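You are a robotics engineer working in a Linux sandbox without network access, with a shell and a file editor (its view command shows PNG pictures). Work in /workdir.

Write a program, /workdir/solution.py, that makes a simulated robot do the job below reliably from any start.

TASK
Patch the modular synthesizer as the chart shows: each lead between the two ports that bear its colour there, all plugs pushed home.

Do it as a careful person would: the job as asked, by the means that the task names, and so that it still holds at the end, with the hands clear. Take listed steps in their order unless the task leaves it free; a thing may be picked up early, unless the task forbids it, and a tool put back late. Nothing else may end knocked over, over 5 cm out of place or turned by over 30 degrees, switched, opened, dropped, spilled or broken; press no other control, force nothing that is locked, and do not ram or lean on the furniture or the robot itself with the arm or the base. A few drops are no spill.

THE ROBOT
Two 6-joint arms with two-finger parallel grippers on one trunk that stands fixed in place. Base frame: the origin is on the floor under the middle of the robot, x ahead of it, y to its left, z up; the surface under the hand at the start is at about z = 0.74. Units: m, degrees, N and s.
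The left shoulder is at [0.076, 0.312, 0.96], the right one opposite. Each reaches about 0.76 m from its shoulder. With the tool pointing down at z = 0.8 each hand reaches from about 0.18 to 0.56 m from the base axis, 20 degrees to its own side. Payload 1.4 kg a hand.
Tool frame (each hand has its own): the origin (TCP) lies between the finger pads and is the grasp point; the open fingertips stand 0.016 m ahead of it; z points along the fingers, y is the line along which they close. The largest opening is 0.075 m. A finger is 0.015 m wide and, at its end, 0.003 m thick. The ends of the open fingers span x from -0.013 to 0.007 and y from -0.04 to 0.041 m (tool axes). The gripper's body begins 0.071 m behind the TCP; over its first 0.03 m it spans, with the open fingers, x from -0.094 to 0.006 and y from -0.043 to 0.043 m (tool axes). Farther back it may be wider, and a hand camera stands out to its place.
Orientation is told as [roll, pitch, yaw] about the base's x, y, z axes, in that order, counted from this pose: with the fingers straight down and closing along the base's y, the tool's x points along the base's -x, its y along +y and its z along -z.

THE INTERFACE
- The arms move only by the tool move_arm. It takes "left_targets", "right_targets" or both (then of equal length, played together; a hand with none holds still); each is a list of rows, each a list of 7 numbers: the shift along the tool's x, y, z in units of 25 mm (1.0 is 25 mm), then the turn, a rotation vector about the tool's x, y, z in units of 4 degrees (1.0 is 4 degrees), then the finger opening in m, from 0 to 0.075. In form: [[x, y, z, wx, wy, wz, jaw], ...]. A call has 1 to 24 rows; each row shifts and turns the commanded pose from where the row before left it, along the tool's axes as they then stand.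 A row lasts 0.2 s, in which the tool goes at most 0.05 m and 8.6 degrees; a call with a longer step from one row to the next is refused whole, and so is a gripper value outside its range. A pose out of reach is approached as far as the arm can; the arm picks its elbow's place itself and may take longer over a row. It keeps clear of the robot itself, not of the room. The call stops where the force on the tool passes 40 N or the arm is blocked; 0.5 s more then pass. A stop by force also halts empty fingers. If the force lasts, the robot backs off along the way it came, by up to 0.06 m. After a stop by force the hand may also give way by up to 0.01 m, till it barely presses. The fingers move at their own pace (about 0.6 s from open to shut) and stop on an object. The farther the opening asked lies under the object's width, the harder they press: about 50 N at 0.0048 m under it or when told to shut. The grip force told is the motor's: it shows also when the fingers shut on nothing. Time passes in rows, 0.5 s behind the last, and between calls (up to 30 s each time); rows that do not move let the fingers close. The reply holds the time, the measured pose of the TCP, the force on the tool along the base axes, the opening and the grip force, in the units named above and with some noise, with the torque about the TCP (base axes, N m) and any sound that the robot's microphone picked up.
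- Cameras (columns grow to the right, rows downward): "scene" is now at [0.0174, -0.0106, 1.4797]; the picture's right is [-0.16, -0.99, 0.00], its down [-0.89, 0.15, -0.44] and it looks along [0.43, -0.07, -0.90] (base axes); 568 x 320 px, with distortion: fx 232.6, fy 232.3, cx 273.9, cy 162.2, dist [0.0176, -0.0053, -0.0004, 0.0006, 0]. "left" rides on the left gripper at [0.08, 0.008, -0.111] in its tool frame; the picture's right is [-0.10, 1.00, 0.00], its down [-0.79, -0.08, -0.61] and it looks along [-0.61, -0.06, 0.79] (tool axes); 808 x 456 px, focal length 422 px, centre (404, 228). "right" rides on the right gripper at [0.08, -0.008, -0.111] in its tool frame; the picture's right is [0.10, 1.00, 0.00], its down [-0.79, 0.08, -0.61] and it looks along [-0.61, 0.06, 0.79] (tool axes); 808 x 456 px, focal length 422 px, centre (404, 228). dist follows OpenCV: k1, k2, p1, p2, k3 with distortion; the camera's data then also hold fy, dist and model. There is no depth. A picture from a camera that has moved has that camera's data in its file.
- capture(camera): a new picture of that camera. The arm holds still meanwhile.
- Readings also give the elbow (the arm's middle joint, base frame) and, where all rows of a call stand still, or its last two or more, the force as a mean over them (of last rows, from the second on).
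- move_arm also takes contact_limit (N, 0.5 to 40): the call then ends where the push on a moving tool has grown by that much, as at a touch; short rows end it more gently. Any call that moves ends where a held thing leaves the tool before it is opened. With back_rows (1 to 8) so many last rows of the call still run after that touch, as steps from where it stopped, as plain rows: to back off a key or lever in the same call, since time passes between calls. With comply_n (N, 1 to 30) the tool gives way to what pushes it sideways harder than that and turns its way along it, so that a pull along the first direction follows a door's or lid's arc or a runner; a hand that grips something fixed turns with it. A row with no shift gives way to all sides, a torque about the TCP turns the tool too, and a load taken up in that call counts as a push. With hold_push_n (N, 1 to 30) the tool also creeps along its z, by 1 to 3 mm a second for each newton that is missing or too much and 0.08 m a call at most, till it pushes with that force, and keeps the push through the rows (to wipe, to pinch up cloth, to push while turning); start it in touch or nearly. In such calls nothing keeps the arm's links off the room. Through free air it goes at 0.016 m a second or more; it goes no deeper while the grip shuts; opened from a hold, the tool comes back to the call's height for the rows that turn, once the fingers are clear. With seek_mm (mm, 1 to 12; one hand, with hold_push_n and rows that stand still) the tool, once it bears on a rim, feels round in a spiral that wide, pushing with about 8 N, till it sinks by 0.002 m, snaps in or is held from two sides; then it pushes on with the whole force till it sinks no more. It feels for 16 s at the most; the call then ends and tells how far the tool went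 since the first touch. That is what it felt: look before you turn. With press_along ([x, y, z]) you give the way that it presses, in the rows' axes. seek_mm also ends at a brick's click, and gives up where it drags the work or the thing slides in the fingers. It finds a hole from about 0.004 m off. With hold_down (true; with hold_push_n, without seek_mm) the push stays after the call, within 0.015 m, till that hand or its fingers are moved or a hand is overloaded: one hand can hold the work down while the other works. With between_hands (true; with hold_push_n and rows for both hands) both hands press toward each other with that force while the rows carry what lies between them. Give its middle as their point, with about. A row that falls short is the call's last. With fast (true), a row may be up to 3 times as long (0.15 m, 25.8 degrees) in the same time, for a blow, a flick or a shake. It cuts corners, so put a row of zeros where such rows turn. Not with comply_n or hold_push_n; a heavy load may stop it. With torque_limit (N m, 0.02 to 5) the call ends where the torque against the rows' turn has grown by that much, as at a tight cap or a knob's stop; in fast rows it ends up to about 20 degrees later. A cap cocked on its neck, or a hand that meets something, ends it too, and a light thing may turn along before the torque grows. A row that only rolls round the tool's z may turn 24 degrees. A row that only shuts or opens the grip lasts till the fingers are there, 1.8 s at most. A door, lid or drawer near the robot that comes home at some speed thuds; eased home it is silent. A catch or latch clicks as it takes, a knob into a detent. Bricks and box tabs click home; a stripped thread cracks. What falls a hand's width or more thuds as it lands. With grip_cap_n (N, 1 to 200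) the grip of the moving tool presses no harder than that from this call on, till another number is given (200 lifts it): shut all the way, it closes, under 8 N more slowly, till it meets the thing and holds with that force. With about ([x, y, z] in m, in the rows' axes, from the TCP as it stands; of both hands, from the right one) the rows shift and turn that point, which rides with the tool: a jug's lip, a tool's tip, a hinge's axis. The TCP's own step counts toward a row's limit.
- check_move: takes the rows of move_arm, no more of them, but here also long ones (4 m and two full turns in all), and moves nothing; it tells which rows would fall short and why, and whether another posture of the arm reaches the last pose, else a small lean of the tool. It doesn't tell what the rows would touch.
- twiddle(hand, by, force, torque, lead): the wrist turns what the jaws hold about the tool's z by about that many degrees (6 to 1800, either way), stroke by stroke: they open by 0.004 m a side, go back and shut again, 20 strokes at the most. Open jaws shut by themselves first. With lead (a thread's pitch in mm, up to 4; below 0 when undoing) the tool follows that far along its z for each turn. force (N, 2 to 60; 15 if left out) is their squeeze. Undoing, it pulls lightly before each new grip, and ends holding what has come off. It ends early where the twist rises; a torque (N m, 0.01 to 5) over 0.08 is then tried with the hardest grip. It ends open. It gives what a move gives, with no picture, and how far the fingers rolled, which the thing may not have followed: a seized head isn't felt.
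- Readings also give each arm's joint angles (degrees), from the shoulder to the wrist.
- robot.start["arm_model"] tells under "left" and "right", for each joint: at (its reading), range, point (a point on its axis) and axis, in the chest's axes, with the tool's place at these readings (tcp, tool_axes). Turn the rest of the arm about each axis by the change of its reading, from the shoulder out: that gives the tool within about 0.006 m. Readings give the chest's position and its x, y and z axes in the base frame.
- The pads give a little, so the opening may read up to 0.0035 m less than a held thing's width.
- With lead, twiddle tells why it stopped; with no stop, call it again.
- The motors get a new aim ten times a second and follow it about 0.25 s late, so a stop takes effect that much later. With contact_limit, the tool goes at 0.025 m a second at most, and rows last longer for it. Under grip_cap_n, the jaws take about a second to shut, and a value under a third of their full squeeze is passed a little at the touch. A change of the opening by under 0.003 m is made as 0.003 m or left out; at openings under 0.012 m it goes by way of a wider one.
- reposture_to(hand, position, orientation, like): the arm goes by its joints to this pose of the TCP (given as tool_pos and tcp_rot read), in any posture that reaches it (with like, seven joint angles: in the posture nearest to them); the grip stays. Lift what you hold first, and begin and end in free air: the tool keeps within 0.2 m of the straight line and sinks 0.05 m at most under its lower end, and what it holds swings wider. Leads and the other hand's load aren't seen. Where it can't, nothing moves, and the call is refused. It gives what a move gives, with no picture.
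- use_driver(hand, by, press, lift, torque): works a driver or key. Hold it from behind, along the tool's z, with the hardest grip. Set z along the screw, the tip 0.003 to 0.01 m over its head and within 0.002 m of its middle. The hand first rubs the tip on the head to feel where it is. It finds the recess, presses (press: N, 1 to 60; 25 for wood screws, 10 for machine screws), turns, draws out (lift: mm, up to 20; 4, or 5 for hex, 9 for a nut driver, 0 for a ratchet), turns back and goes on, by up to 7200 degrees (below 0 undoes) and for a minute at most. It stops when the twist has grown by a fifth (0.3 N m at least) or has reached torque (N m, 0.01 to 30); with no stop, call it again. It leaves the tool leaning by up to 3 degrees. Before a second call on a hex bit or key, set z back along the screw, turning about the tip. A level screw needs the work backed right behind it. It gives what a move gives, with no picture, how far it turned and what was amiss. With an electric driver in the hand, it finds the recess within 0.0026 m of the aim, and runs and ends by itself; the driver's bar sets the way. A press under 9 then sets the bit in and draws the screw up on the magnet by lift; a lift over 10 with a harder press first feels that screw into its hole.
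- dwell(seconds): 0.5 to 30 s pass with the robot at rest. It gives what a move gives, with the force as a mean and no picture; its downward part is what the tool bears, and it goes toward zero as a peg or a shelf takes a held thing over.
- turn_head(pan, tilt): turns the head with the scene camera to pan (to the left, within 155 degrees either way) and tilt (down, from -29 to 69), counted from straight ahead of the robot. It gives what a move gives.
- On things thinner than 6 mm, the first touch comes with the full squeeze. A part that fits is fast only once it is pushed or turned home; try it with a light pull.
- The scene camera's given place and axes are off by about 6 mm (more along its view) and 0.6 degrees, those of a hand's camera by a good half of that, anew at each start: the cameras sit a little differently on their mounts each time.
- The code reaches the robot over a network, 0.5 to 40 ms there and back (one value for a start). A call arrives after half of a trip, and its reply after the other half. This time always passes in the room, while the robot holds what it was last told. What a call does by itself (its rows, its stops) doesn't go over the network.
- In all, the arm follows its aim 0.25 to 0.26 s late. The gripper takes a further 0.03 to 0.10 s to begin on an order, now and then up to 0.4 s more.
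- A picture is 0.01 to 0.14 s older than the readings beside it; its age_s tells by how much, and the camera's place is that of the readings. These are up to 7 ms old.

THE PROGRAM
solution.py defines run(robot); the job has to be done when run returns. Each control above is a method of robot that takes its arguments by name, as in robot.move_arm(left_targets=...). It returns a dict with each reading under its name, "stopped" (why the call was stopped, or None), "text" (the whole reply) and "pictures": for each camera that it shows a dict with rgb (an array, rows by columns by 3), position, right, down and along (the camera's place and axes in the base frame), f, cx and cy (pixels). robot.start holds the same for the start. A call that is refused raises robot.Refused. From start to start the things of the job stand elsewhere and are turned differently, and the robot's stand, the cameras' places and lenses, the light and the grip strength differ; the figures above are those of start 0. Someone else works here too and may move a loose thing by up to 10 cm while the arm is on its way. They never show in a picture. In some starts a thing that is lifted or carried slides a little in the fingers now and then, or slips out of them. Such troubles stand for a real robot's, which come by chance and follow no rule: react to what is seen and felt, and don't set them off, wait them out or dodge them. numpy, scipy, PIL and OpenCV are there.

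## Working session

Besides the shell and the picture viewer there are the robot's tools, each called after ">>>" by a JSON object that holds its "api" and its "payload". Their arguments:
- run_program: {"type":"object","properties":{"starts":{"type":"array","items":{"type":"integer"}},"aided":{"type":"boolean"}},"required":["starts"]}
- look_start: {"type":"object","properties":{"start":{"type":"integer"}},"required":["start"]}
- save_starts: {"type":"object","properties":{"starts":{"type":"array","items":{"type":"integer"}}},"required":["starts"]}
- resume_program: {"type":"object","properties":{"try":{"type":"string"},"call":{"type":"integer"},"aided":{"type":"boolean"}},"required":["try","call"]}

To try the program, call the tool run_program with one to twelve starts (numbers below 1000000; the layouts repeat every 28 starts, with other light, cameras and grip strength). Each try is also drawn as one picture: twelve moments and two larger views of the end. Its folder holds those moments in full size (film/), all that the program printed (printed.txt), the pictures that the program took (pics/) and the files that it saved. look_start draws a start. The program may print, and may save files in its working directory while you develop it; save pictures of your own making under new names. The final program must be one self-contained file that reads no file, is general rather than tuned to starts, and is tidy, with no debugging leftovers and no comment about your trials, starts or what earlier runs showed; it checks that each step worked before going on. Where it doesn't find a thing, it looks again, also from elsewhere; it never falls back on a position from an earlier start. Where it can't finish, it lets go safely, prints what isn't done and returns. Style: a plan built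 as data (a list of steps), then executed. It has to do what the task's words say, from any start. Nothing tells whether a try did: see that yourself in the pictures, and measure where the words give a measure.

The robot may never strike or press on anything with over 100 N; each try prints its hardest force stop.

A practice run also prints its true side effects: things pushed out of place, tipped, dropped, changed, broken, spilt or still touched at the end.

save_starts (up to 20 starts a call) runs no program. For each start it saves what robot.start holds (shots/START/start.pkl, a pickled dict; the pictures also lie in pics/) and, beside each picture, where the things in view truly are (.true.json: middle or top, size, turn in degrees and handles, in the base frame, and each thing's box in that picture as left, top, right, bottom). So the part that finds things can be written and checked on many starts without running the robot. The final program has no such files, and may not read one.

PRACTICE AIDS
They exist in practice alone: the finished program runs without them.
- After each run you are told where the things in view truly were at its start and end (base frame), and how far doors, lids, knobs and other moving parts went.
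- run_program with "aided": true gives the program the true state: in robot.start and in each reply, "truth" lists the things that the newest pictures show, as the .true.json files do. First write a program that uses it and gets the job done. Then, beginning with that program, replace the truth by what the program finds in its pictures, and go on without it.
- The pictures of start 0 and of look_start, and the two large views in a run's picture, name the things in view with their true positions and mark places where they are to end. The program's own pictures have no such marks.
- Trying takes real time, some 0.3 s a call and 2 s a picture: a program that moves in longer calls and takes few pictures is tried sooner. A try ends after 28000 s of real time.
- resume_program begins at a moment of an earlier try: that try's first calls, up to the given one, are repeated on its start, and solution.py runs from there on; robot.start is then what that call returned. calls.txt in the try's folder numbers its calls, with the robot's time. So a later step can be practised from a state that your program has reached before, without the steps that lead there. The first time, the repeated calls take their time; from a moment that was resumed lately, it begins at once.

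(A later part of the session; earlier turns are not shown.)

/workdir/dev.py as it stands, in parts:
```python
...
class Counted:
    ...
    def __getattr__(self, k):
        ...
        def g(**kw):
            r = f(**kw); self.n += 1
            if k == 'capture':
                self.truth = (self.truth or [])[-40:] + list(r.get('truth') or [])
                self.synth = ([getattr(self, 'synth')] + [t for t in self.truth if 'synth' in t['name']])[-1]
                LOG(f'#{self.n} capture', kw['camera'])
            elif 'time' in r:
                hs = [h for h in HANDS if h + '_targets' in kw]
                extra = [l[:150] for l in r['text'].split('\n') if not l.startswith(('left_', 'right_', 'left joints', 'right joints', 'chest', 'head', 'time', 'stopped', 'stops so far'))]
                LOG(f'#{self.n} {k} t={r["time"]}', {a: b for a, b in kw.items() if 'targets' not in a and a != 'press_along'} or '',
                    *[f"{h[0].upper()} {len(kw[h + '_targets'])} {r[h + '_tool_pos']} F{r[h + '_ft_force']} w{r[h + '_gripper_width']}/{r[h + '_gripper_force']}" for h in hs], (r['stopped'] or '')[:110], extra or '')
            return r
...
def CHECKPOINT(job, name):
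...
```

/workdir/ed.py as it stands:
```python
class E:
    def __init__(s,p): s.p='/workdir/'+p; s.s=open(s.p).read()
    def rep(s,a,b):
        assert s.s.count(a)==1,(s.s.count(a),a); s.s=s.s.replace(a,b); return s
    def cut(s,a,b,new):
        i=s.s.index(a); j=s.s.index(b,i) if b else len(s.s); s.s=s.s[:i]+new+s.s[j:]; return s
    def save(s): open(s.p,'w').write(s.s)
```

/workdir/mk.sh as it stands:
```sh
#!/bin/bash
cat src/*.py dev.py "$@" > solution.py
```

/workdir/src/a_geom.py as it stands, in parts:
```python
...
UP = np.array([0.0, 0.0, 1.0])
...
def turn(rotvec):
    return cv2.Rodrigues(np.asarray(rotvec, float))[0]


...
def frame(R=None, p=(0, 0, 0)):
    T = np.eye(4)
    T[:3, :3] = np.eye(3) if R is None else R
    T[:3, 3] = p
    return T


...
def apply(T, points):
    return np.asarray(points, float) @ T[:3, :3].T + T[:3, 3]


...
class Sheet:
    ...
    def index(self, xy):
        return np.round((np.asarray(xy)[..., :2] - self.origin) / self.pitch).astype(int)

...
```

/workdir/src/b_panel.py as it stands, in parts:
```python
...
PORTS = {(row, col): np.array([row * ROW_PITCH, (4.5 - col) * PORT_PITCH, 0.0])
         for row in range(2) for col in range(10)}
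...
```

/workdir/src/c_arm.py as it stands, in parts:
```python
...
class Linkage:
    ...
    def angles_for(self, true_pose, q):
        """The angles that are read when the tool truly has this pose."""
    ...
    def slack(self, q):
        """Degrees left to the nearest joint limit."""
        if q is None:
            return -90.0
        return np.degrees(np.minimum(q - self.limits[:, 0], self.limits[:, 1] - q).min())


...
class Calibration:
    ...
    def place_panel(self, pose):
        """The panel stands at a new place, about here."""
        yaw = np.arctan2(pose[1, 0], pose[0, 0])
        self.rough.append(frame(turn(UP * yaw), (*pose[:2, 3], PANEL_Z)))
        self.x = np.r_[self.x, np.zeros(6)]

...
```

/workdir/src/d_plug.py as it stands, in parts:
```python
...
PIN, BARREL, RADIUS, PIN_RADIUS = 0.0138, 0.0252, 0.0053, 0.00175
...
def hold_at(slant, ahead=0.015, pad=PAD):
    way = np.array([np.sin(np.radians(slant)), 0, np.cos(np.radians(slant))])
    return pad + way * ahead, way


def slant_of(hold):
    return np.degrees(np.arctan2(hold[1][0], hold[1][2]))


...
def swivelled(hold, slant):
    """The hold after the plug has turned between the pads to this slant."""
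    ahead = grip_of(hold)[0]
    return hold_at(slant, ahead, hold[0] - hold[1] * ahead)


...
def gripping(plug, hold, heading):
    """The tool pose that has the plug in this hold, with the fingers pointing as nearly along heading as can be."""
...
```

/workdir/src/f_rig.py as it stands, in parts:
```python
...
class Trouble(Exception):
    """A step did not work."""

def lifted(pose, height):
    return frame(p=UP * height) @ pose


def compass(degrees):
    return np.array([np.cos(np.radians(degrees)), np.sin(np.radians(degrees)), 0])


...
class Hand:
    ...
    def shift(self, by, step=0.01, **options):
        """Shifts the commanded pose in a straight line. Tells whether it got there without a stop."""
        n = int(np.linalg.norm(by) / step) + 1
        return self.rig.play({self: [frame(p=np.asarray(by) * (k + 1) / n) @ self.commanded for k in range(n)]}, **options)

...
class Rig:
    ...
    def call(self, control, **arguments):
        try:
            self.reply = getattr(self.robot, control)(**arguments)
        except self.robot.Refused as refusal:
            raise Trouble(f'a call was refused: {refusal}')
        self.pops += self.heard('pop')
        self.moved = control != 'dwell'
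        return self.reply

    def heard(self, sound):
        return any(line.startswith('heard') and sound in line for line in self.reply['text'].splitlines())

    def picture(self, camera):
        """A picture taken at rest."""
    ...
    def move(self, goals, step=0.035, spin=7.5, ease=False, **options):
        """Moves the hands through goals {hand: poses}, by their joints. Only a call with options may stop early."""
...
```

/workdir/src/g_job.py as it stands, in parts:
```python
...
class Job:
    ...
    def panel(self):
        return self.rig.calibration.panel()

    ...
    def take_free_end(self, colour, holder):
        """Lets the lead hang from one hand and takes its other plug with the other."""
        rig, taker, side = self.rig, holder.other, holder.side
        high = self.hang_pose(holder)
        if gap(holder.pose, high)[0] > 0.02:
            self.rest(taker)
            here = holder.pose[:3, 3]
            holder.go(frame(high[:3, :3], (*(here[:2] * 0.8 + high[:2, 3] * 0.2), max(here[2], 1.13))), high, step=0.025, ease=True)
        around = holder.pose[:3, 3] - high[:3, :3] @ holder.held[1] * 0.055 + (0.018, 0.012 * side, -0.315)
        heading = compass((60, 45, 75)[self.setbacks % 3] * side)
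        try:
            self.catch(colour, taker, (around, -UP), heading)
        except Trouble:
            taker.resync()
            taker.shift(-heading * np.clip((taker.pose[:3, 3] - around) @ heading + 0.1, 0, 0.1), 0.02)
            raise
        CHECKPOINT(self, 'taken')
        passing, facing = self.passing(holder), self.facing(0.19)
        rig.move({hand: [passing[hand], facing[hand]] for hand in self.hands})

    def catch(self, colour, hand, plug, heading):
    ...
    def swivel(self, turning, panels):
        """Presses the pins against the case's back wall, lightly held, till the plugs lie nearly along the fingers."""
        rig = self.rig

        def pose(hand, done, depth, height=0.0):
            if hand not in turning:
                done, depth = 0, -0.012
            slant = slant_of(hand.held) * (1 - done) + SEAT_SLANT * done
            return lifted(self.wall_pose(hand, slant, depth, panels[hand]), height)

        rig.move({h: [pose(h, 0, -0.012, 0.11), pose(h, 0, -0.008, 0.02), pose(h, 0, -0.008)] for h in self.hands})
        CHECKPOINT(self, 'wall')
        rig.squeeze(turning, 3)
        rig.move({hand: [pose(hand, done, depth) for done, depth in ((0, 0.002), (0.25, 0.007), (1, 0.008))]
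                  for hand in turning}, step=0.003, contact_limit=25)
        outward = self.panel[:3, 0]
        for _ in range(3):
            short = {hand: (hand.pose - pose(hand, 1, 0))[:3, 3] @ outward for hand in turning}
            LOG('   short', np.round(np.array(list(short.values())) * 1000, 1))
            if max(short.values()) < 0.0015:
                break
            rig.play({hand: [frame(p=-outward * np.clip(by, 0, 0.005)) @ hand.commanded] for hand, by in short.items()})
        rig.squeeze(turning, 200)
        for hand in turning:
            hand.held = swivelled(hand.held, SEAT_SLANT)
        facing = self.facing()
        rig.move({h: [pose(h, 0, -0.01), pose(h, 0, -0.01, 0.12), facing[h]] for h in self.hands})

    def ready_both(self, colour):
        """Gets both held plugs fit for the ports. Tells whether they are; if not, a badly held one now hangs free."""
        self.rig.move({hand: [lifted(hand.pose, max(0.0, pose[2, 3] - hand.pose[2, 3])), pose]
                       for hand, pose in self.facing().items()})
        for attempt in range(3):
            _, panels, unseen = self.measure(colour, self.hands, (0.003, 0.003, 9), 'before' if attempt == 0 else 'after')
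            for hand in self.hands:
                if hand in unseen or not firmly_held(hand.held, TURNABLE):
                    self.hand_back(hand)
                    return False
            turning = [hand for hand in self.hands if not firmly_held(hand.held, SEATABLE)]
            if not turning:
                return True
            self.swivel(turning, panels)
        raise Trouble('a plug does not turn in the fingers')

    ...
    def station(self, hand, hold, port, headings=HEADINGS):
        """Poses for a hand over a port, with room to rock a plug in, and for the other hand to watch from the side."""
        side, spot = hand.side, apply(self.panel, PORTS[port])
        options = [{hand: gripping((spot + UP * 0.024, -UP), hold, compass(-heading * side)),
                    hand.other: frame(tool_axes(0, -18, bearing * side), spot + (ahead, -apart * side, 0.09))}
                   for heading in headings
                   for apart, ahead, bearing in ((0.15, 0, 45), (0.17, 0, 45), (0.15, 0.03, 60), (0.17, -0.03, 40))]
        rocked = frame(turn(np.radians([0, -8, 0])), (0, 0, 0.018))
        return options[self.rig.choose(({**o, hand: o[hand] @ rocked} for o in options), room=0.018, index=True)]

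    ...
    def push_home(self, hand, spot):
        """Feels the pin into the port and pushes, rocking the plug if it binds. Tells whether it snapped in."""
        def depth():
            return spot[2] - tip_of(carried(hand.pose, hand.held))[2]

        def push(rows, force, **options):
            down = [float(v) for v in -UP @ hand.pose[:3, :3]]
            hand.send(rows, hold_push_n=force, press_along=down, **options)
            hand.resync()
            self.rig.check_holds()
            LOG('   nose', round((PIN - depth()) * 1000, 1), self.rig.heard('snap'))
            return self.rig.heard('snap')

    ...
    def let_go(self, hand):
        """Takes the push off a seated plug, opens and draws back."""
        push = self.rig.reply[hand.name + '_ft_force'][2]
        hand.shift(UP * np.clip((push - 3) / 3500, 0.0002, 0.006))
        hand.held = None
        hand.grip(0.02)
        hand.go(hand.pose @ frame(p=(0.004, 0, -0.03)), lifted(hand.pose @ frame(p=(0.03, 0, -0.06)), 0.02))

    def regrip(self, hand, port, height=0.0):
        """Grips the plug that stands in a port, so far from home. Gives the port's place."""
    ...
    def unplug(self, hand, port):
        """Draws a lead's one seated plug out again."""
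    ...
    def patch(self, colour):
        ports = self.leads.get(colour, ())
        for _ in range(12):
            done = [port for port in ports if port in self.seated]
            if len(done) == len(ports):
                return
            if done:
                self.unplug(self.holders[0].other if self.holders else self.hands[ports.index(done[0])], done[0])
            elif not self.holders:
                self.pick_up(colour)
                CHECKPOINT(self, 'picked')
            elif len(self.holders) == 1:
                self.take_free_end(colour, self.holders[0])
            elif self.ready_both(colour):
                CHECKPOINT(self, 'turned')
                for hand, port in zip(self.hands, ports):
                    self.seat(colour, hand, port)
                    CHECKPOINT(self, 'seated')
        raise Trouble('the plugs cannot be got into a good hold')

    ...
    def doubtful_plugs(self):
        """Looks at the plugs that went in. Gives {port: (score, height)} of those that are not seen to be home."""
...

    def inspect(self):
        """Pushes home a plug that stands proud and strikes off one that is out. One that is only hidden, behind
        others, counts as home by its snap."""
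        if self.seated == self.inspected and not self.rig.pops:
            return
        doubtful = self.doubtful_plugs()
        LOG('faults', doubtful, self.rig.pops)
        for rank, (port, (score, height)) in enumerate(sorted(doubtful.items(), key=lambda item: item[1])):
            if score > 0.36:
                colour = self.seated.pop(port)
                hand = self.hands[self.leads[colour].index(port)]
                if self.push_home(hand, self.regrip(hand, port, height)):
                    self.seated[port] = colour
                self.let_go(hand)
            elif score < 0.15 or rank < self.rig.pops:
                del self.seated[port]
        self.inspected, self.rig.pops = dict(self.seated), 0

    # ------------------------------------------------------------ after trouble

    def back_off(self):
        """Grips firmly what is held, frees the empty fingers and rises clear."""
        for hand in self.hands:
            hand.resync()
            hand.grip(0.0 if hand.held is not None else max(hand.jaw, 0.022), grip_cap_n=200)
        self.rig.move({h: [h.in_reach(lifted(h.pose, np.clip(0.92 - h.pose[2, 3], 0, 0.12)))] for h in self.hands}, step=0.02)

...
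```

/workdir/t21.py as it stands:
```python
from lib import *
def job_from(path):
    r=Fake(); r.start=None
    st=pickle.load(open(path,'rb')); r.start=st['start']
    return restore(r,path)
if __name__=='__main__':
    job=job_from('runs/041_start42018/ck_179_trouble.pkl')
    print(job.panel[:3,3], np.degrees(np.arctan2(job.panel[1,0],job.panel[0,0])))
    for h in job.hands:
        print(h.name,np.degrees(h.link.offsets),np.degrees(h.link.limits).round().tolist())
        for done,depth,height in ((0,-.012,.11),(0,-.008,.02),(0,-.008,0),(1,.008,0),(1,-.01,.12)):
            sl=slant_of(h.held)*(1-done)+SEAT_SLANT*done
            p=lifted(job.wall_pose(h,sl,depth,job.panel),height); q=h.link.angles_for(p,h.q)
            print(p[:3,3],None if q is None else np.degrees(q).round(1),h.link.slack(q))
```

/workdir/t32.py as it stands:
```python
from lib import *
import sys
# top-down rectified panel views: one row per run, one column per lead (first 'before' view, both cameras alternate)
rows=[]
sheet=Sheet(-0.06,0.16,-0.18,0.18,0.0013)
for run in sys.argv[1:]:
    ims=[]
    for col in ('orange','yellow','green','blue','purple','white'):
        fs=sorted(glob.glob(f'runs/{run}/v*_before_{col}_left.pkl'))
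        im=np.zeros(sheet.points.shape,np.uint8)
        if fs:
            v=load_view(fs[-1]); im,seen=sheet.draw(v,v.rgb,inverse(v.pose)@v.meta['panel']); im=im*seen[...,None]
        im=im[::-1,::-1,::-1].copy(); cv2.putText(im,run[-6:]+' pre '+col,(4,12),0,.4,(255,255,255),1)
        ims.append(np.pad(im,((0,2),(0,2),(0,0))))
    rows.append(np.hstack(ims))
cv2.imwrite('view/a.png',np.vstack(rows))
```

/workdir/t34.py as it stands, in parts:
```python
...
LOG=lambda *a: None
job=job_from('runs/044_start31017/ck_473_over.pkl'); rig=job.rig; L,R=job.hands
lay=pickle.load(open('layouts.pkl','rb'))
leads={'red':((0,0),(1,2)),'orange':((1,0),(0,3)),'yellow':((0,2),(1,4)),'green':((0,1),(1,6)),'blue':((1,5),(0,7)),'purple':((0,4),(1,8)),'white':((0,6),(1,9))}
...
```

```bash
cd /workdir && cat > e1.py <<'EOF'
from ed import E
g=E('src/g_job.py')
g.rep("""        CHECKPOINT(self, 'taken')
        passing, facing = self.passing(holder), self.facing(0.19)
        rig.move({hand: [passing[hand], facing[hand]] for hand in self.hands})
""","""        CHECKPOINT(self, 'taken')
""")
g.rep("        rig, taker, side = self.rig, holder.other, holder.side\n","        taker, side = holder.other, holder.side\n")
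g.rep("""        self.rig.move({hand: [lifted(hand.pose, max(0.0, pose[2, 3] - hand.pose[2, 3])), pose]
                       for hand, pose in self.facing().items()})
""","""        upper = max(self.hands, key=lambda hand: hand.pose[2, 3])
        if upper.pose[2, 3] > 1.12:
            self.rig.move({hand: [self.passing(upper)[hand], self.facing(0.19)[hand]] for hand in self.hands})
        self.rig.move({hand: [lifted(hand.pose, max(0.0, pose[2, 3] - hand.pose[2, 3])), pose]
                       for hand, pose in self.facing().items()})
""")
g.rep('''        """Poses for a hand over a port, with room to rock a plug in, and for the other hand to watch from the side."""
''','''        """Poses for a hand over a port, with room to rock a plug in, and for the other hand to watch from the side.
        That one stands farther back if it can, so that the slack cord comes down behind the ports."""
''')
g.rep("""spot + (ahead, -apart * side, 0.09))}
                   for heading in headings
                   for apart, ahead, bearing in ((0.15, 0, 45), (0.17, 0, 45), (0.15, 0.03, 60), (0.17, -0.03, 40))]
""","""spot + (ahead, -0.17 * side, 0.09))}
                   for heading in headings for ahead, bearing in ((0.075 - 0.035 * (heading < 45), 55), (0.03, 60), (0, 45), (-0.03, 40))]
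""")
g.rep("""        push = self.rig.reply[hand.name + '_ft_force'][2]
        hand.shift(UP * np.clip((push - 3) / 3500, 0.0002, 0.006))
""","""        for _ in range(3):
            push = self.rig.reply[hand.name + '_ft_force'][2]
            if push > 10:
                hand.shift(UP * min((push - 3) / 3500, 0.006))
""")
g.rep("""            if done:
                self.unplug(""","""            if done and list(self.seated)[-1] != done[0]:
                raise Trouble('one plug is out, and the cord lies under others')
            if done:
                self.unplug(""")
g.cut("    def inspect(self):","    # ------------------------------------------------------------ after trouble",'''    def inspect(self):
        """Strikes off a plug that is out and pushes on one that stands proud. One that is only hidden, behind
        others, counts as home by its snap."""
        if self.seated == self.inspected and not (self.rig.pops or self.setbacks):
            return
        doubtful = self.doubtful_plugs()
        LOG('faults', doubtful, self.rig.pops)
        proud = [port for port, (score, _) in doubtful.items() if score > 0.36]
        for rank, port in enumerate(sorted(set(doubtful) - set(proud), key=doubtful.get)):
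            if doubtful[port][0] < 0.15 or rank < self.rig.pops:
                del self.seated[port]
        self.inspected, self.rig.pops = dict(self.seated), 0
        for port in proud:
            hand = self.hands[self.leads[self.seated[port]].index(port)]
            self.push_home(hand, self.regrip(hand, port, doubtful[port][1]))
            self.let_go(hand)
        if proud:
            raise Trouble(f'a {self.seated[proud[0]]} plug stands proud')

''')
g.save()
f=E('src/f_rig.py')
f.rep("""        self.pops += self.heard('pop')
""","""        self.pops += heard(self.reply, 'pop')
""")
f.rep("""    def heard(self, sound):
        return any(line.startswith('heard') and sound in line for line in self.reply['text'].splitlines())

""","")
f.rep("""def lifted(pose, height):""","""def heard(reply, sound):
    return any(line.startswith('heard') and sound in line for line in reply['text'].splitlines())


def lifted(pose, height):""")
f.save()
g=E('src/g_job.py')
g.rep("""round((PIN - depth()) * 1000, 1), self.rig.heard('snap'))
            return self.rig.heard('snap')""","""round((PIN - depth()) * 1000, 1), heard(self.rig.reply, 'snap'))
            return heard(self.rig.reply, 'snap')""")
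g.save()
d=E('dev.py')
d.rep("LOG(f'#{self.n} capture', kw['camera'])","LOG(f'#{self.n} capture', kw['camera'], [l for l in r['text'].split('\\n') if 'heard' in l] or '')")
d.save()
EOF
python3 e1.py && cat > t36.py <<'EOF'
from t34 import *
for k in range(28):
    rig.calibration.place_panel(lay[k][0]); rig.chart=lay[k][1]; out=[]
    for ports in leads.values():
        for hand,port in zip(job.hands,ports):
            o=job.station(hand,hold_at(26),port); spot=apply(job.panel,PORTS[port])
            hd=abs(np.degrees(np.arctan2(-o[hand][1,0],-o[hand][0,0])))
            out.append('%d/%d'%(round(hd),round((o[hand.other][0,3]-spot[0])*1000)))
    print(k,lay[k][0][:2,3],' '.join(out))
EOF
python3 t36.py
```

```text
0 [ 0.33  -0.002] 35/40 35/40 35/40 35/40 35/40 35/40 35/40 35/40 35/40 35/40 35/40 35/40 35/40 35/40
1 [ 0.366 -0.06 ] 35/40 35/40 35/40 35/40 35/40 35/40 35/40 35/40 35/40 35/40 35/40 35/40 35/40 35/40
2 [ 0.343 -0.044] 35/40 35/40 35/40 35/40 35/40 35/40 35/40 35/40 35/40 35/40 35/40 35/40 35/40 35/40
3 [ 0.357 -0.059] 35/40 35/40 35/40 35/40 35/40 35/40 35/40 35/40 35/40 35/40 35/40 35/40 35/40 35/40
4 [ 0.336 -0.054] 35/40 35/40 35/40 35/40 35/40 35/40 35/40 35/40 35/40 35/40 35/40 35/40 35/40 35/40
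5 [ 0.333 -0.061] 35/40 35/40 35/40 35/40 35/40 35/40 35/40 35/40 35/40 35/40 35/40 35/40 35/40 35/40
6 [ 0.33  -0.055] 35/40 35/40 35/40 35/40 35/40 35/40 35/40 35/40 35/40 35/40 35/40 35/40 35/40 35/40
7 [ 0.348 -0.059] 35/40 35/40 35/40 35/40 35/40 35/40 35/40 35/40 35/40 35/40 35/40 35/40 35/40 35/40
8 [ 0.354 -0.057] 35/40 35/40 35/40 35/40 35/40 35/40 35/40 35/40 35/40 35/40 35/40 35/40 35/40 35/40
9 [ 0.374 -0.051] 35/40 35/40 35/40 35/40 35/40 35/40 35/40 35/40 35/40 35/40 35/40 35/40 35/40 35/40
10 [ 0.354 -0.054] 35/40 35/40 35/40 35/40 35/40 35/40 35/40 35/40 35/40 35/40 35/40 35/40 35/40 35/40
11 [ 0.327 -0.037] 35/40 35/40 35/40 35/40 35/40 35/40 35/40 35/40 35/40 50/75 35/40 35/40 35/40 35/40
12 [ 0.352 -0.049] 35/40 35/40 35/40 35/40 35/40 35/40 35/40 35/40 35/40 35/40 35/40 35/40 35/40 35/40
13 [ 0.33  -0.054] 35/40 35/40 35/40 35/40 35/40 35/40 35/40 35/40 35/40 35/40 35/40 35/40 35/40 35/40
14 [ 0.357 -0.063] 35/40 35/40 35/40 35/40 35/40 35/40 35/40 35/40 35/40 35/40 35/40 35/40 35/40 35/40
15 [ 0.267 -0.002] 80/75 50/75 65/75 65/75 80/75 50/75 80/75 50/75 50/75 65/75 65/75 50/75 65/75 35/40
16 [ 0.345 -0.107] 35/40 35/40 35/40 35/40 35/40 35/40 35/40 35/40 35/40 35/40 35/40 35/40 35/40 35/40
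17 [ 0.291 -0.002] 65/75 35/40 50/75 65/75 65/75 35/40 65/75 35/40 35/40 50/75 65/75 35/40 50/75 35/40
18 [ 0.357 -0.04 ] 35/40 35/40 35/40 35/40 35/40 35/40 35/40 35/40 35/40 35/40 35/40 35/40 35/40 35/40
19 [ 0.342 -0.05 ] 35/40 35/40 35/40 35/40 35/40 35/40 35/40 35/40 35/40 35/40 35/40 35/40 35/40 35/40
20 [ 0.31  -0.045] 50/75 35/40 35/40 50/75 50/75 35/40 50/75 35/40 35/40 35/40 50/75 35/40 50/75 35/40
21 [ 0.348 -0.108] 35/40 35/40 35/40 35/40 35/40 35/40 35/40 35/40 35/40 35/40 35/40 35/40 35/40 35/40
22 [ 0.323 -0.039] 35/40 35/40 35/40 35/40 35/40 35/40 35/40 35/40 35/40 35/40 35/40 35/40 35/40 35/40
23 [ 0.348 -0.039] 35/40 35/40 35/40 35/40 35/40 35/40 35/40 35/40 35/40 35/40 35/40 35/40 35/40 35/40
24 [ 0.361 -0.044] 35/40 35/40 35/40 35/40 35/40 35/40 35/40 35/40 35/40 35/40 35/40 35/40 35/40 35/40
25 [ 0.342 -0.053] 35/40 35/40 35/40 35/40 35/40 35/40 35/40 35/40 35/40 35/40 35/40 35/40 35/40 35/40
26 [ 0.361 -0.042] 35/40 35/40 35/40 35/40 35/40 35/40 35/40 35/40 35/40 35/40 35/40 35/40 35/40 35/40
27 [ 0.375 -0.048] 35/40 35/40 35/40 35/40 35/40 35/40 35/40 35/40 35/40 35/40 35/40 35/40 35/40 35/40
```

```bash
cd /workdir && python3 - <<'EOF'
from ed import E
g=E('src/g_job.py')
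g.rep("""                   for heading in headings for ahead, bearing in ((0.075 - 0.035 * (heading < 45), 55), (0.03, 60), (0, 45), (-0.03, 40))]
""","""                   for heading in headings
                   for ahead, bearing in ((0.04 if heading < 45 else 0.075, 55), (0.03, 60), (0, 45), (-0.03, 40))]
""").save()
EOF
./mk.sh x1.py && python3 -c "import solution" && cat > sum.sh <<'EOF'
#!/bin/bash
for d in runs/$1*; do n=$(grep -c "^CHECKPOINT seated" $d/log.txt); c=$(awk '/^=======/{col=$2} /^   cord/{printf "cord:%s:%s ", col, $2} /^TROUBLE/{printf "[%s: %s] ", col, substr($0,9,40)} /PANEL MOVED/{printf "MOVED "} /out of reach, appr/{printf "reach "} /heard: pop/{printf "pop "}' $d/log.txt); f=$(grep "^faults" $d/log.txt | sed 's/np.float..//g' | cut -c1-90 | tr '\n' ' '); echo "$(basename $d) seats=$n taken=$(grep -c '^CHECKPOINT taken' $d/log.txt) wall=$(grep -c '^CHECKPOINT wall' $d/log.txt) nose=$(grep -c 'nose.*False' $d/log.txt) $c $f $(cat $d/printed.txt | head -3)"; done
EOF
chmod +x sum.sh
```

```text
(no output)
```

>>> {"api": "run_program", "payload": {"starts": [31017,400001,53019,500017,500013,500011]}}

```text
start 31017: the program ran to its end; ended at 869 s after 700 calls; force stops 0; side effects: white patch b is still touched; picture: runs/048_start31017/film.png
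truly, at the start (base frame, m): red patch lead middle [0.38, 0.246, 0.751]; red plug middle [0.357, 0.151, 0.754], turned 29.0 degrees; red plug middle [0.395, 0.149, 0.754], turned 87.0 degrees; orange patch lead middle [0.452, 0.244, 0.751]; orange plug middle [0.429, 0.148, 0.754], turned 36.0 degrees; orange plug middle [0.467, 0.146, 0.754], turned 159.0 degrees; yellow patch lead middle [0.406, -0.466, 0.751]; yellow plug middle [0.385, -0.37, 0.754], turned 93.0 degrees; yellow plug middle [0.423, -0.37, 0.754], turned 145.0 degrees; green patch lead middle [0.476, -0.465, 0.751]; green plug middle [0.455, -0.369, 0.754], turned 166.0 degrees; green plug middle [0.493, -0.368, 0.754], turned 22.0 degrees; blue patch lead middle [0.308, 0.25, 0.751]; blue plug middle [0.285, 0.154, 0.754], turned 35.0 degrees; blue plug middle [0.323, 0.152, 0.754], turned 47.0 degrees; purple patch lead middle [0.266, -0.47, 0.751]
truly, at the end (base frame, m): red patch lead middle [0.408, 0.001, 0.816]; orange patch lead middle [0.399, -0.026, 0.82]; yellow patch lead middle [0.406, -0.083, 0.823]; green patch lead middle [0.392, -0.096, 0.825]; blue patch lead middle [0.416, -0.156, 0.841]; purple patch lead middle [0.413, -0.157, 0.843]; white patch lead middle [0.371, -0.167, 1.086]; white plug middle [0.368, -0.176, 0.952], turned 7.0 degrees; white plug middle [0.351, -0.138, 1.209], turned -38.0 degrees; modular synthesizer middle [0.389, -0.111, 0.77], turned -91.0 degrees; wide lead board middle [0.37, -0.434, 0.744], turned -89.0 degrees; patch chart middle [0.667, -0.044, 0.873], turned -104.0 degrees; short lead board middle [0.379, 0.213, 0.744], turned -92.0 degrees
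Could not patch the white lead: a pose is out of reach.

start 400001: the program ran to its end; ended at 1100 s after 851 calls; force stops 3, the hardest at 41 N; side effects: none; picture: runs/048_start400001/film.png
truly, at the start (base frame, m): red patch lead middle [0.38, 0.246, 0.751]; red plug middle [0.357, 0.151, 0.754], turned 29.0 degrees; red plug middle [0.395, 0.149, 0.754], turned 87.0 degrees; orange patch lead middle [0.452, 0.244, 0.751]; orange plug middle [0.429, 0.148, 0.754], turned 36.0 degrees; orange plug middle [0.467, 0.146, 0.754], turned 159.0 degrees; yellow patch lead middle [0.406, -0.466, 0.751]; yellow plug middle [0.385, -0.37, 0.754], turned 93.0 degrees; yellow plug middle [0.423, -0.37, 0.754], turned 145.0 degrees; green patch lead middle [0.476, -0.465, 0.751]; green plug middle [0.455, -0.369, 0.754], turned 166.0 degrees; green plug middle [0.493, -0.368, 0.754], turned 22.0 degrees; blue patch lead middle [0.308, 0.25, 0.751]; blue plug middle [0.285, 0.154, 0.754], turned 35.0 degrees; blue plug middle [0.323, 0.152, 0.754], turned 47.0 degrees; purple patch lead middle [0.266, -0.47, 0.751]
truly, at the end (base frame, m): red patch lead middle [0.406, 0.003, 0.818]; red plug middle [0.351, 0.028, 0.799], turned 138.0 degrees; red plug middle [0.385, -0.033, 0.799], turned 96.0 degrees; orange patch lead middle [0.4, -0.024, 0.818]; orange plug middle [0.387, 0.028, 0.799], turned 133.0 degrees; orange plug middle [0.349, -0.063, 0.799], turned 97.0 degrees; yellow patch lead middle [0.406, -0.083, 0.822]; yellow plug middle [0.384, -0.094, 0.799], turned 26.0 degrees; yellow plug middle [0.349, -0.033, 0.799], turned 87.0 degrees; green patch lead middle [0.398, -0.081, 0.836]; green plug middle [0.383, -0.155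, 0.799], turned 29.0 degrees; green plug middle [0.35, -0.002, 0.799], turned 86.0 degrees; blue patch lead middle [0.415, -0.158, 0.829]; blue plug middle [0.346, -0.185, 0.799], turned 112.0 degrees; blue plug middle [0.383, -0.125, 0.799], turned 136.0 degrees; purple patch lead middle [0.407, -0.149, 0.857]
Could not patch the white lead: a pose is out of reach.

start 53019: the program ran to its end; ended at 711 s after 563 calls; force stops 0; side effects: green patch b is still touched; picture: runs/048_start53019/film.png
truly, at the start (base frame, m): red patch lead middle [0.315, 0.354, 0.751]; red plug middle [0.296, 0.258, 0.754], turned 31.0 degrees; red plug middle [0.334, 0.258, 0.754], turned 90.0 degrees; orange patch lead middle [0.387, 0.355, 0.751]; orange plug middle [0.368, 0.258, 0.754], turned 38.0 degrees; orange plug middle [0.406, 0.258, 0.754], turned 161.0 degrees; yellow patch lead middle [0.342, -0.362, 0.751]; yellow plug middle [0.33, -0.265, 0.754], turned 88.0 degrees; yellow plug middle [0.368, -0.267, 0.754], turned 139.0 degrees; green patch lead middle [0.412, -0.367, 0.751]; green plug middle [0.4, -0.269, 0.754], turned 160.0 degrees; green plug middle [0.438, -0.272, 0.754], turned 17.0 degrees; blue patch lead middle [0.243, 0.355, 0.751]; blue plug middle [0.224, 0.258, 0.754], turned 38.0 degrees; blue plug middle [0.262, 0.258, 0.754], turned 50.0 degrees; purple patch lead middle [0.203, -0.353, 0.751]
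truly, at the end (base frame, m): red patch lead middle [0.326, 0.134, 0.829]; red plug middle [0.303, 0.078, 0.799], turned 146.0 degrees; red plug middle [0.26, 0.135, 0.799], turned 112.0 degrees; orange patch lead middle [0.312, 0.078, 0.82]; orange plug middle [0.296, 0.139, 0.799], turned 121.0 degrees; orange plug middle [0.271, 0.044, 0.799], turned 123.0 degrees; yellow patch lead middle [0.296, 0.015, 0.818]; yellow plug middle [0.31, 0.017, 0.799], turned 47.0 degrees; yellow plug middle [0.267, 0.074, 0.799], turned 60.0 degrees; green patch lead middle [0.306, 0.379, 0.909]; green plug middle [0.329, 0.344, 0.77], turned 130.0 degrees; green plug middle [0.258, 0.402, 0.987], turned 162.0 degrees; blue patch lead middle [0.243, 0.355, 0.751]; blue plug middle [0.224, 0.258, 0.754], turned 36.0 degrees; blue plug middle [0.262, 0.258, 0.754], turned 48.0 degrees; purple patch lead middle [0.203, -0.353, 0.751]
Could not patch the green lead: the plug has slid in the fingers.
Not patched: green, blue, purple, white

start 500017: the program ran to its end; ended at 741 s after 583 calls; force stops 0; side effects: none; picture: runs/048_start500017/film.png
truly, at the start (base frame, m): red patch lead middle [0.38, 0.246, 0.751]; red plug middle [0.357, 0.151, 0.754], turned 29.0 degrees; red plug middle [0.395, 0.149, 0.754], turned 87.0 degrees; orange patch lead middle [0.452, 0.244, 0.751]; orange plug middle [0.429, 0.148, 0.754], turned 36.0 degrees; orange plug middle [0.467, 0.146, 0.754], turned 159.0 degrees; yellow patch lead middle [0.406, -0.466, 0.751]; yellow plug middle [0.385, -0.37, 0.754], turned 93.0 degrees; yellow plug middle [0.423, -0.37, 0.754], turned 145.0 degrees; green patch lead middle [0.476, -0.465, 0.751]; green plug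 middle [0.455, -0.369, 0.754], turned 166.0 degrees; green plug middle [0.493, -0.368, 0.754], turned 22.0 degrees; blue patch lead middle [0.308, 0.25, 0.751]; blue plug middle [0.285, 0.154, 0.754], turned 35.0 degrees; blue plug middle [0.323, 0.152, 0.754], turned 47.0 degrees; purple patch lead middle [0.266, -0.47, 0.751]
truly, at the end (base frame, m): red patch lead middle [0.407, 0.006, 0.81]; red plug middle [0.386, -0.034, 0.799], turned 97.0 degrees; orange patch lead middle [0.416, -0.027, 0.819]; orange plug middle [0.387, 0.027, 0.799], turned 135.0 degrees; orange plug middle [0.35, -0.064, 0.799], turned 97.0 degrees; yellow patch lead middle [0.405, -0.084, 0.824]; yellow plug middle [0.385, -0.095, 0.799], turned 47.0 degrees; yellow plug middle [0.35, -0.034, 0.799], turned 88.0 degrees; green patch lead middle [0.406, -0.087, 0.823]; green plug middle [0.385, -0.156, 0.799], turned 35.0 degrees; green plug middle [0.35, -0.003, 0.799], turned 87.0 degrees; blue patch lead middle [0.416, -0.15, 0.827]; blue plug middle [0.348, -0.187, 0.799], turned 112.0 degrees; blue plug middle [0.385, -0.126, 0.799], turned 149.0 degrees; purple patch lead middle [0.415, -0.159, 0.845]; purple plug middle [0.349, -0.095, 0.799], turned 68.0 degrees

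start 500013: the program ran to its end; ended at 687 s after 569 calls; force stops 6, the hardest at 48 N; side effects: purple patch a is still touched; picture: runs/048_start500013/film.png
truly, at the start (base frame, m): red patch lead middle [0.315, 0.355, 0.751]; red plug middle [0.296, 0.258, 0.754], turned 31.0 degrees; red plug middle [0.334, 0.258, 0.754], turned 90.0 degrees; orange patch lead middle [0.387, 0.355, 0.751]; orange plug middle [0.368, 0.258, 0.754], turned 38.0 degrees; orange plug middle [0.406, 0.258, 0.754], turned 161.0 degrees; yellow patch lead middle [0.333, -0.365, 0.751]; yellow plug middle [0.322, -0.268, 0.754], turned 87.0 degrees; yellow plug middle [0.36, -0.271, 0.754], turned 139.0 degrees; green patch lead middle [0.403, -0.371, 0.751]; green plug middle [0.392, -0.273, 0.754], turned 160.0 degrees; green plug middle [0.43, -0.276, 0.754], turned 17.0 degrees; blue patch lead middle [0.243, 0.355, 0.751]; blue plug middle [0.224, 0.258, 0.754], turned 38.0 degrees; blue plug middle [0.262, 0.258, 0.754], turned 50.0 degrees; purple patch lead middle [0.194, -0.355, 0.751]
truly, at the end (base frame, m): red patch lead middle [0.34, 0.126, 0.814]; red plug middle [0.318, 0.074, 0.799], turned 128.0 degrees; red plug middle [0.275, 0.131, 0.799], turned 119.0 degrees; orange patch lead middle [0.317, 0.076, 0.816]; orange plug middle [0.311, 0.135, 0.799], turned 130.0 degrees; orange plug middle [0.285, 0.04, 0.799], turned 124.0 degrees; yellow patch lead middle [0.352, 0.04, 0.826]; yellow plug middle [0.282, 0.07, 0.799], turned 35.0 degrees; yellow plug middle [0.324, 0.014, 0.799], turned 44.0 degrees; green patch lead middle [0.317, 0.013, 0.824]; green plug middle [0.331, -0.047, 0.799], turned 32.0 degrees; green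 plug middle [0.279, 0.101, 0.799], turned 56.0 degrees; blue patch lead middle [0.365, -0.047, 0.841]; blue plug middle [0.299, -0.081, 0.799], turned 144.0 degrees; blue plug middle [0.328, -0.017, 0.799], turned 136.0 degrees; purple patch lead middle [0.298, 0.418, 0.88]
Could not patch the purple lead: the hanging plug is not to be seen.
Not patched: purple, white

start 500011: the program ran to its end; ended at 1228 s after 997 calls; force stops 30, the hardest at 62 N; side effects: none; picture: runs/048_start500011/film.png
truly, at the start (base frame, m): red patch lead middle [0.315, 0.355, 0.751]; red plug middle [0.296, 0.258, 0.754], turned 31.0 degrees; red plug middle [0.334, 0.258, 0.754], turned 90.0 degrees; orange patch lead middle [0.387, 0.355, 0.751]; orange plug middle [0.368, 0.258, 0.754], turned 38.0 degrees; orange plug middle [0.406, 0.258, 0.754], turned 161.0 degrees; yellow patch lead middle [0.343, -0.362, 0.751]; yellow plug middle [0.33, -0.265, 0.754], turned 88.0 degrees; yellow plug middle [0.368, -0.267, 0.754], turned 139.0 degrees; green patch lead middle [0.412, -0.367, 0.751]; green plug middle [0.4, -0.269, 0.754], turned 160.0 degrees; green plug middle [0.438, -0.272, 0.754], turned 17.0 degrees; blue patch lead middle [0.243, 0.355, 0.751]; blue plug middle [0.224, 0.258, 0.754], turned 38.0 degrees; blue plug middle [0.262, 0.258, 0.754], turned 50.0 degrees; purple patch lead middle [0.203, -0.353, 0.751]
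truly, at the end (base frame, m): red patch lead middle [0.327, 0.128, 0.814]; red plug middle [0.303, 0.078, 0.799], turned 128.0 degrees; red plug middle [0.26, 0.134, 0.799], turned 125.0 degrees; orange patch lead middle [0.313, 0.071, 0.817]; orange plug middle [0.296, 0.139, 0.799], turned 130.0 degrees; orange plug middle [0.271, 0.044, 0.799], turned 125.0 degrees; yellow patch lead middle [0.287, 0.017, 0.814]; yellow plug middle [0.31, 0.018, 0.799], turned 46.0 degrees; yellow plug middle [0.267, 0.074, 0.799], turned 57.0 degrees; green patch lead middle [0.285, 0.012, 0.821]; green plug middle [0.317, -0.043, 0.799], turned 49.0 degrees; green plug middle [0.264, 0.104, 0.799], turned 40.0 degrees; blue patch lead middle [0.351, -0.04, 0.826]; blue plug middle [0.285, -0.078, 0.799], turned 158.0 degrees; blue plug middle [0.314, -0.013, 0.801], turned 123.0 degrees; purple patch lead middle [0.341, -0.039, 0.856]
```

```bash
cd /workdir && ./sum.sh 048 | cut -c1-900
```

```text
048_start31017 seats=12 taken=8 wall=7 nose=0 [white: a pose is out of reach] [white: a pose is out of reach] [white: a pose is out of reach] [white: a pose is out of reach] [white: a pose is out of reach] [white: a pose is out of reach] [white: a pose is out of reach] [white: a move was stopped or fell short] [white: the hanging plug is not to be seen] [white: the hanging plug is not to be seen] [white: the hanging plug is not to be seen] [white: the hanging plug is not to be seen]  faults {} 0  Could not patch the white lead: a pose is out of reach.
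048_start400001 seats=15 taken=9 wall=10 nose=18 [white: a pose is out of reach] [white: a pose is out of reach] [white: a pose is out of reach] [white: a pose is out of reach] [white: a pose is out of reach] [white: a pose is out of reach] [white: a pose is out of reach] [white: the hanging plug is not to be seen] [white: the plug has slid in the fingers] [white: the plug has slid in the fingers] pop [white: a pose is out of reach]  faults {} 0 faults {} 0  Could not patch the white lead: a pose is out of reach.
048_start500011 seats=17 taken=10 wall=10 nose=57 cord:yellow:297 cord:green:198 cord:green:272 cord:blue:194 cord:blue:246 cord:purple:203 [white: the plug has slid in the fingers] pop [white: the plug has slid in the fingers] pop [white: the plug does not go home] pop  faults {} 0  
048_start500013 seats=10 taken=6 wall=5 nose=10 cord:green:152 cord:green:263 cord:blue:205 [purple: the hanging plug is not to be seen] [purple: the hanging plug is not to be seen] [purple: the hanging plug is not to be seen] [purple: the hanging plug is not to be seen] [purple: the hanging plug is not to be seen] [purple: the hanging plug is not to be seen] [purple: the hanging plug is not to be seen] [purple: there is no clear way]   Could not patch the purple lead: the hanging plug is not to be seen.
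Not patched: purple, white
048_start500017 seats=14 taken=7 wall=7 nose=2  faults {} 0  
048_start53019 seats=6 taken=8 wall=5 nose=2 cord:green:112 [green: the plug has slid in the fingers] [green: the plug has slid in the fingers] cord:green:60 [green: the plug has slid in the fingers] [green: the hanging plug is not to be seen] [green: the plug has slid in the fingers] [green: the plug has slid in the fingers] [green: the plug has slid in the fingers] [green: there is no clear way]   Could not patch the green lead: the plug has slid in the fingers.
Not patched: green, blue, purple, white
```

```bash
cd /workdir && awk '/^======= white/{p=1} p' runs/048_start31017/log.txt | grep -v "settle\|capture\|dwell" | cut -c1-210 | sed -n 30,75p; ls runs/048_start31017 | grep "ck_.*\(trouble\|turned\|seated\)" | sort -t_ -k2 -n | tail -16 | tr '\n' ' '
```

```text
#503 move_arm t=630.5  R 6 [0.3594, -0.3766, 0.9476] F[-0.7, 0.1, -1.7] w0.0095/53.0  
   arrived [[2.5, 0.6]]
CHECKPOINT picked 503
   travel 0.148 [1]
#504 move_arm t=631.2  L 1 [0.2533, 0.4023, 0.9966] F[0.1, 0.4, -0.3] w0.0199/0.2  
   arrived [[2.1, 0.7]]
#505 move_arm t=636.2  R 22 [0.3485, -0.1433, 1.2099] F[1.3, -0.8, -2.4] w0.0095/52.8  
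   arrived [[5.0, 0.8]]
   travel 0.064 [1]
#506 move_arm t=640.5  L 18 [0.3149, -0.1137, 0.9443] F[-0.6, 0.3, 2.0] w0.0748/0.1  
   arrived [[5.9, 0.9]]
   hanging 0.76 [-3.3  8.5 -1.1] [-0.07  0.19 -0.98] [-20.8   6.9  87.2] 
#509 move_arm t=643.2  L 3 [0.3338, -0.1463, 0.9224] F[-1.0, 3.0, 0.5] w0.0498/0.0  
   arrived [[6.7, 0.9]]
   hanging 0.7 [ 2.  -3.  -1.4] [ 0.03  0.02 -1.  ] [-23.4   5.7  44.9] 
#512 move_arm t=645.7  L 3 [0.3572, -0.1855, 0.9253] F[-3.6, 4.3, -0.2] w0.0498/0.1  
   arrived [[5.3, 0.7]]
   hanging 0.65 [-0.4  0.3  0.2] [-0.    0.08 -1.  ] [-0.5  4.4  6. ] 
#515 move_arm t=647.9  L 1 [0.3584, -0.189, 0.9252] F[-1.9, 3.5, 0.2] w0.0498/0.0  
   arrived [[5.5, 0.7]]
   hanging 0.63 [-0.  -0.3 -0.1] [ 0.02  0.03 -1.  ] [1.3 4.3 2. ] 
#518 move_arm t=650.1  L 1 [0.3619, -0.1894, 0.9234] F[-2.4, 3.3, -0.3] w0.0498/0.0  
#519 move_arm t=650.9  L 1 [0.3636, -0.188, 0.9231] F[-2.8, 2.9, 0.0] w0.0498/0.0  
#520 move_arm t=651.8 {'grip_cap_n': 200} L 1 [0.3638, -0.1879, 0.9231] F[-0.9, 1.9, -0.1] w0.0098/52.8  
   caught 0.62 58.4 [16.  -0.9]
CHECKPOINT taken 522
#523 move_arm t=656.8  L 15 [0.3475, 0.0387, 0.9775] F[-3.6, 3.5, -2.2] w0.0098/53.0 R 15 [0.3469, -0.1569, 0.9761] F[-0.8, -0.1, 1.6] w0.0095/52.7  
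   arrived [[2.3, 0.8], [2.1, 0.5]]
#524 move_arm t=658.0  L 3 [0.3446, 0.039, 0.9078] F[0.5, -0.7, 1.3] w0.0098/52.6 R 3 [0.3474, -0.1567, 0.9063] F[-0.4, 1.2, 1.1] w0.0095/53.1  
   arrived [[4.4, 0.8], [2.4, 0.5]]
   panel left 22 [0.6 0.1]
   panel right 16 [1.1 0.2]
   hold left 0.521 [ 9.1  0.2 21.8] 64.3 [16.1  3.2] tilt 52.9 
   hold right 0.6 [ 7.8  0.1 20.7] 57.0 [14.6  0.8] tilt 44.8 
#528 move_arm t=663.2  L 8 [0.4775, 0.0303, 0.8081] F[0.5, 0.0, 1.2] w0.0098/53.4 R 8 [0.4827, -0.1516, 0.8065] F[0.6, 0.1, 1.1] w0.0095/52.7  
   arrived [[6.1, 0.7], [3.8, 0.5]]
CHECKPOINT wall 528
#529 move_arm t=664.5 {'grip_cap_n': 3} L 1 [0.4774, 0.0306, 0.8068] F[0.2, -0.7, 0.3] w0.0104/6.4 R 1 [0.4822, -0.1519, 0.8053] F[0.5, 0.0, 1.5] w0.0104/6.9  
#530 move_arm t=667.7 {'contact_limit': 25} L 13 [0.4505, 0.033, 0.8152] F[4.3, -2.7, 0.6] w0.0106/4.7 R 13 [0.4639, -0.1534, 0.8118] F[5.6, 1.2, 0.1] w0.0106/6.3  
   short [-5.7  8.7]
#531 move_arm t=668.4  L 1 [0.4501, 0.0331, 0.8151] F[1.8, 0.7, -0.8] w0.0106/4.8 R 1 [0.4595, -0.1538, 0.8137] F[5.4, 1.7, -0.2] w0.0106/6.6  
   short [-6.1  4.3]
#532 move_arm t=669.2  L 1 [0.4501, 0.0331, 0.8151] F[1.7, 2.0, -1.6] w0.0106/5.1 R 1 [0.4542, -0.1535, 0.8124] F[5.6, 1.3, -0.7] w0.0106/5.8  
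   short [-6.1 -1. ]
#533 move_arm t=670.4 {'grip_cap_n': 200} L 1 [0.4498, 0.0333, 0.8152] F[4.8, -2.2, -0.3] w0.0098/53.1 R 1 [0.454, -0.1535, 0.8123] F[4.5, 0.8, -0.5] w0.0098/53.1  
#534 move_arm t=672.7  L 8 [0.342, 0.04, 0.9038] F[0.0, 0.2, -0.8] w0.0098/53.5 R 8 [0.3477, -0.1591, 0.9033] F[-0.9, -0.9, -1.7] w0.0098/52.9  
ck_544_turned.pkl ck_551_trouble.pkl ck_551_turned.pkl ck_558_trouble.pkl ck_558_turned.pkl ck_565_trouble.pkl ck_565_turned.pkl ck_572_trouble.pkl ck_572_turned.pkl ck_579_trouble.pkl ck_579_turned.pkl ck_609_trouble.pkl ck_667_trouble.pkl ck_677_trouble.pkl ck_690_trouble.pkl ck_700_trouble.pkl 
```

```bash
cd /workdir && cat > t37.py <<'EOF'
from t21 import *
job=job_from('runs/048_start31017/ck_544_turned.pkl'); rig=job.rig; L,R=job.hands
print(job.panel[:3,3],[round(slant_of(h.held)) for h in job.hands], np.degrees(L.link.offsets))
port=(0,6); spot=apply(job.panel,PORTS[port])
rocked=frame(turn(np.radians([0,-8,0])),(0,0,0.018))
for hd in (0,20,35,50,65,80,95):
    out=[]
    for sl in (10,20,slant_of(L.held),33):
        p=gripping((spot+UP*.024,-UP),swivelled(L.held,sl),compass(-hd))
        out.append([int(L.link.slack(L.link.angles_for(x,L.q))) for x in (p@rocked,p,lifted(p,.02))])
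    q=L.link.angles_for(p,L.q)
    print(hd,out,None if q is None else np.degrees(q).round())
st=job.station(L,L.held,port); print({h.name:(p[:3,3],h.link.slack(h.link.angles_for(p,h.q))) for h,p in st.items()})
EOF
python3 t37.py; awk '/CHECKPOINT turned 544/{p=1} p' runs/048_start31017/log.txt | head -8 | cut -c1-200
```

```text
[ 0.359 -0.117  0.788] [10, 27] [-0.115 -0.003 -0.438 -3.508 -2.911  4.192]
0 [[-90, -90, -90], [25, -90, -90], [-90, -90, -90], [41, 30, 25]] [ 64.  58.  50.  58. 121.  55.]
20 [[18, -90, -90], [40, 22, 17], [18, -90, -90], [59, 48, 44]] [ 62.  50.  68.  40. 113.  33.]
35 [[24, -90, -90], [47, 28, 23], [24, -90, -90], [69, 56, 52]] [ 60.  46.  75.  31. 105.  18.]
50 [[26, -90, -90], [51, 31, 26], [27, -90, -90], [74, 60, 57]] [58. 45. 78. 27. 96.  3.]
65 [[26, -90, -90], [51, 31, 26], [27, -90, -90], [74, 60, 57]] [ 56.  45.  78.  27.  87. -11.]
80 [[24, -90, -90], [47, 28, 23], [24, -90, -90], [72, 56, 52]] [ 54.  47.  75.  31.  78. -26.]
95 [[17, -90, -90], [40, 22, 16], [18, -90, -90], [62, 48, 44]] [ 53.  50.  67.  40.  70. -41.]
{'left': (array([ 0.349, -0.156,  0.842]), -90.0), 'right': (array([ 0.397, -0.332,  0.878]), np.float64(40.26097948989607))}
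CHECKPOINT turned 544
TROUBLE a pose is out of reach
CHECKPOINT trouble 544
#545 move_arm t=682.7 {'grip_cap_n': 200} L 1 [0.3487, 0.0371, 0.9101] F[-0.8, 1.0, 1.6] w0.0098/53.1  
#546 move_arm t=683.4 {'grip_cap_n': 200} R 1 [0.3445, -0.159, 0.9071] F[-0.7, -0.1, 1.0] w0.0098/52.7  
#547 move_arm t=684.2  L 1 [0.3493, 0.0364, 0.9155] F[-1.7, 0.2, -1.9] w0.0098/53.4 R 1 [0.3455, -0.1584, 0.9163] F[1.2, 0.1, -1.7] w0.0098/53.3  
   arrived [[3.6, 0.1], [2.1, 0.0]]
#548 move_arm t=685.0  L 1 [0.3494, 0.0374, 0.9074] F[-0.1, -0.8, 0.8] w0.0098/52.9 R 1 [0.3463, -0.1584, 0.9059] F[0.8, 1.2, 0.6] w0.0098/53.3  
```

```bash
cd /workdir && python3 t32.py 048_start53019 048_start500011 048_start500013 048_start500017 048_start400001 && awk '/^======= green/{p=1} p' runs/048_start53019/log.txt | grep "hold \|TROUBLE\|caught\|tip -\|nose\|short \|cord" | cut -c1-130 | head -50
```

```text
   caught 0.57 66.1 [16.4 -2. ]
   hold left 0.72 [10.9 -0.1 19.1] 60.6 [16.4 -1.1] tilt 48.3 
   hold right 0.8 [ 8.9  0.2 21.2] 56.3 [15.8  0.5] tilt 44.0 
   short [8.5 5.5]
   short [4.3 0.1]
   short [-1.6 -1.6]
   hold left 0.77 [ 2.   0.1 26.6] 25.6 [15.7  0.9] tilt 13.5 
   hold right 0.77 [ 0.9  0.1 27.6] 24.9 [16.2  2.2] tilt 13.0 
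   hold left 0.41 [ 7.4  0.2 15.5] 23.5 [ 7.8 -9.1] tilt 2.3 
   tip - port [-2.4  8.4 16.7] [ 0.02 -0.03 -1.  ]
   cord 112
   nose 14.0 [ -3.4 -11.4   0.2]
   nose 14.8 [1.3 1.6 1. ]
   nose 14.8 [0.9 1.3 1. ]
   nose 14.1 False
   hold left 0.411 [14.3  0.1  6.8] 50.0 [ 10.7 -15.8] tilt 26.9 
TROUBLE the plug has slid in the fingers
   hold left 0.571 [ 8.9 -0.2 18.2] 59.6 [14.3 -1.2] tilt 47.2 
   hold right 0.77 [ 0.9  0.1 27.7] 24.9 [16.3  2.1] tilt 12.6 
   short [5.]
   short [0.2]
   hold left 0.7 [ 2.6 -0.  24.2] 29.3 [13.9  0.2] tilt 17.0 
   hold right 0.78 [ 0.9  0.1 27.6] 25.2 [16.2  2.2] tilt 13.4 
   hold left 0.361 [ 8.1  0.3 13.2] 25.3 [  6.2 -10.4] tilt 4.1 
TROUBLE the plug has slid in the fingers
   hold left 0.45 [ 2.5  0.  24. ] 23.8 [13.6 -1.1] tilt 11.5 
   hold right 0.75 [ 1.   0.2 27.5] 24.7 [16.2  2. ] tilt 12.7 
   hold left 0.471 [ 7.3  0.2 14.8] 26.3 [ 7.5 -8.9] tilt 2.6 
   tip - port [-1.8  8.3 19.4] [-0.01  0.05 -1.  ]
   cord 60
   nose 18.7 [ 0.2 -2.9  4.9]
   nose 14.9 [ 3.5 -6.7  1.1]
   nose 15.0 [-1.4  3.3  1.2]
   nose 16.8 False
   hold left 0.421 [15.3  0.5  1.4] 42.2 [  5.1 -21.4] tilt 16.1 
TROUBLE the plug has slid in the fingers
   hold left 0.311 [16.1  0.6  0.4] 43.0 [  5.2 -22.6] tilt 29.9 
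   hold right 0.77 [ 1.   0.1 27.6] 25.0 [16.3  2.1] tilt 12.9 
   caught 0.47 43.0 [16.5  0.9]
   hold left 0.58 [10.5 -0.3 14.4] 28.7 [  9.  -11.6] tilt 16.5 
   hold right 0.77 [ 1.2  0.2 27.6] 24.3 [16.4  1.7] tilt 12.0 
TROUBLE the hanging plug is not to be seen
   caught 0.49 51.2 [17.1  4.4]
   caught 0.5 50.4 [18.6  0.7]
   hold left 0.67 [12.3 -0.4 15.3] 27.9 [ 10.5 -12.9] tilt 15.4 
   hold right 0.69 [ 1.2  0.3 27.6] 24.3 [16.3  1.7] tilt 11.1 
   caught 0.54 44.8 [16.8 -0.2]
   hold left 0.64 [12.1 -0.1 13.3] 26.8 [  8.4 -13.7] tilt 14.1 
   hold right 0.76 [ 1.2  0.3 27.8] 24.7 [16.5  1.9] tilt 12.9 
   caught 0.4 55.0 [16.5 11.7]
```

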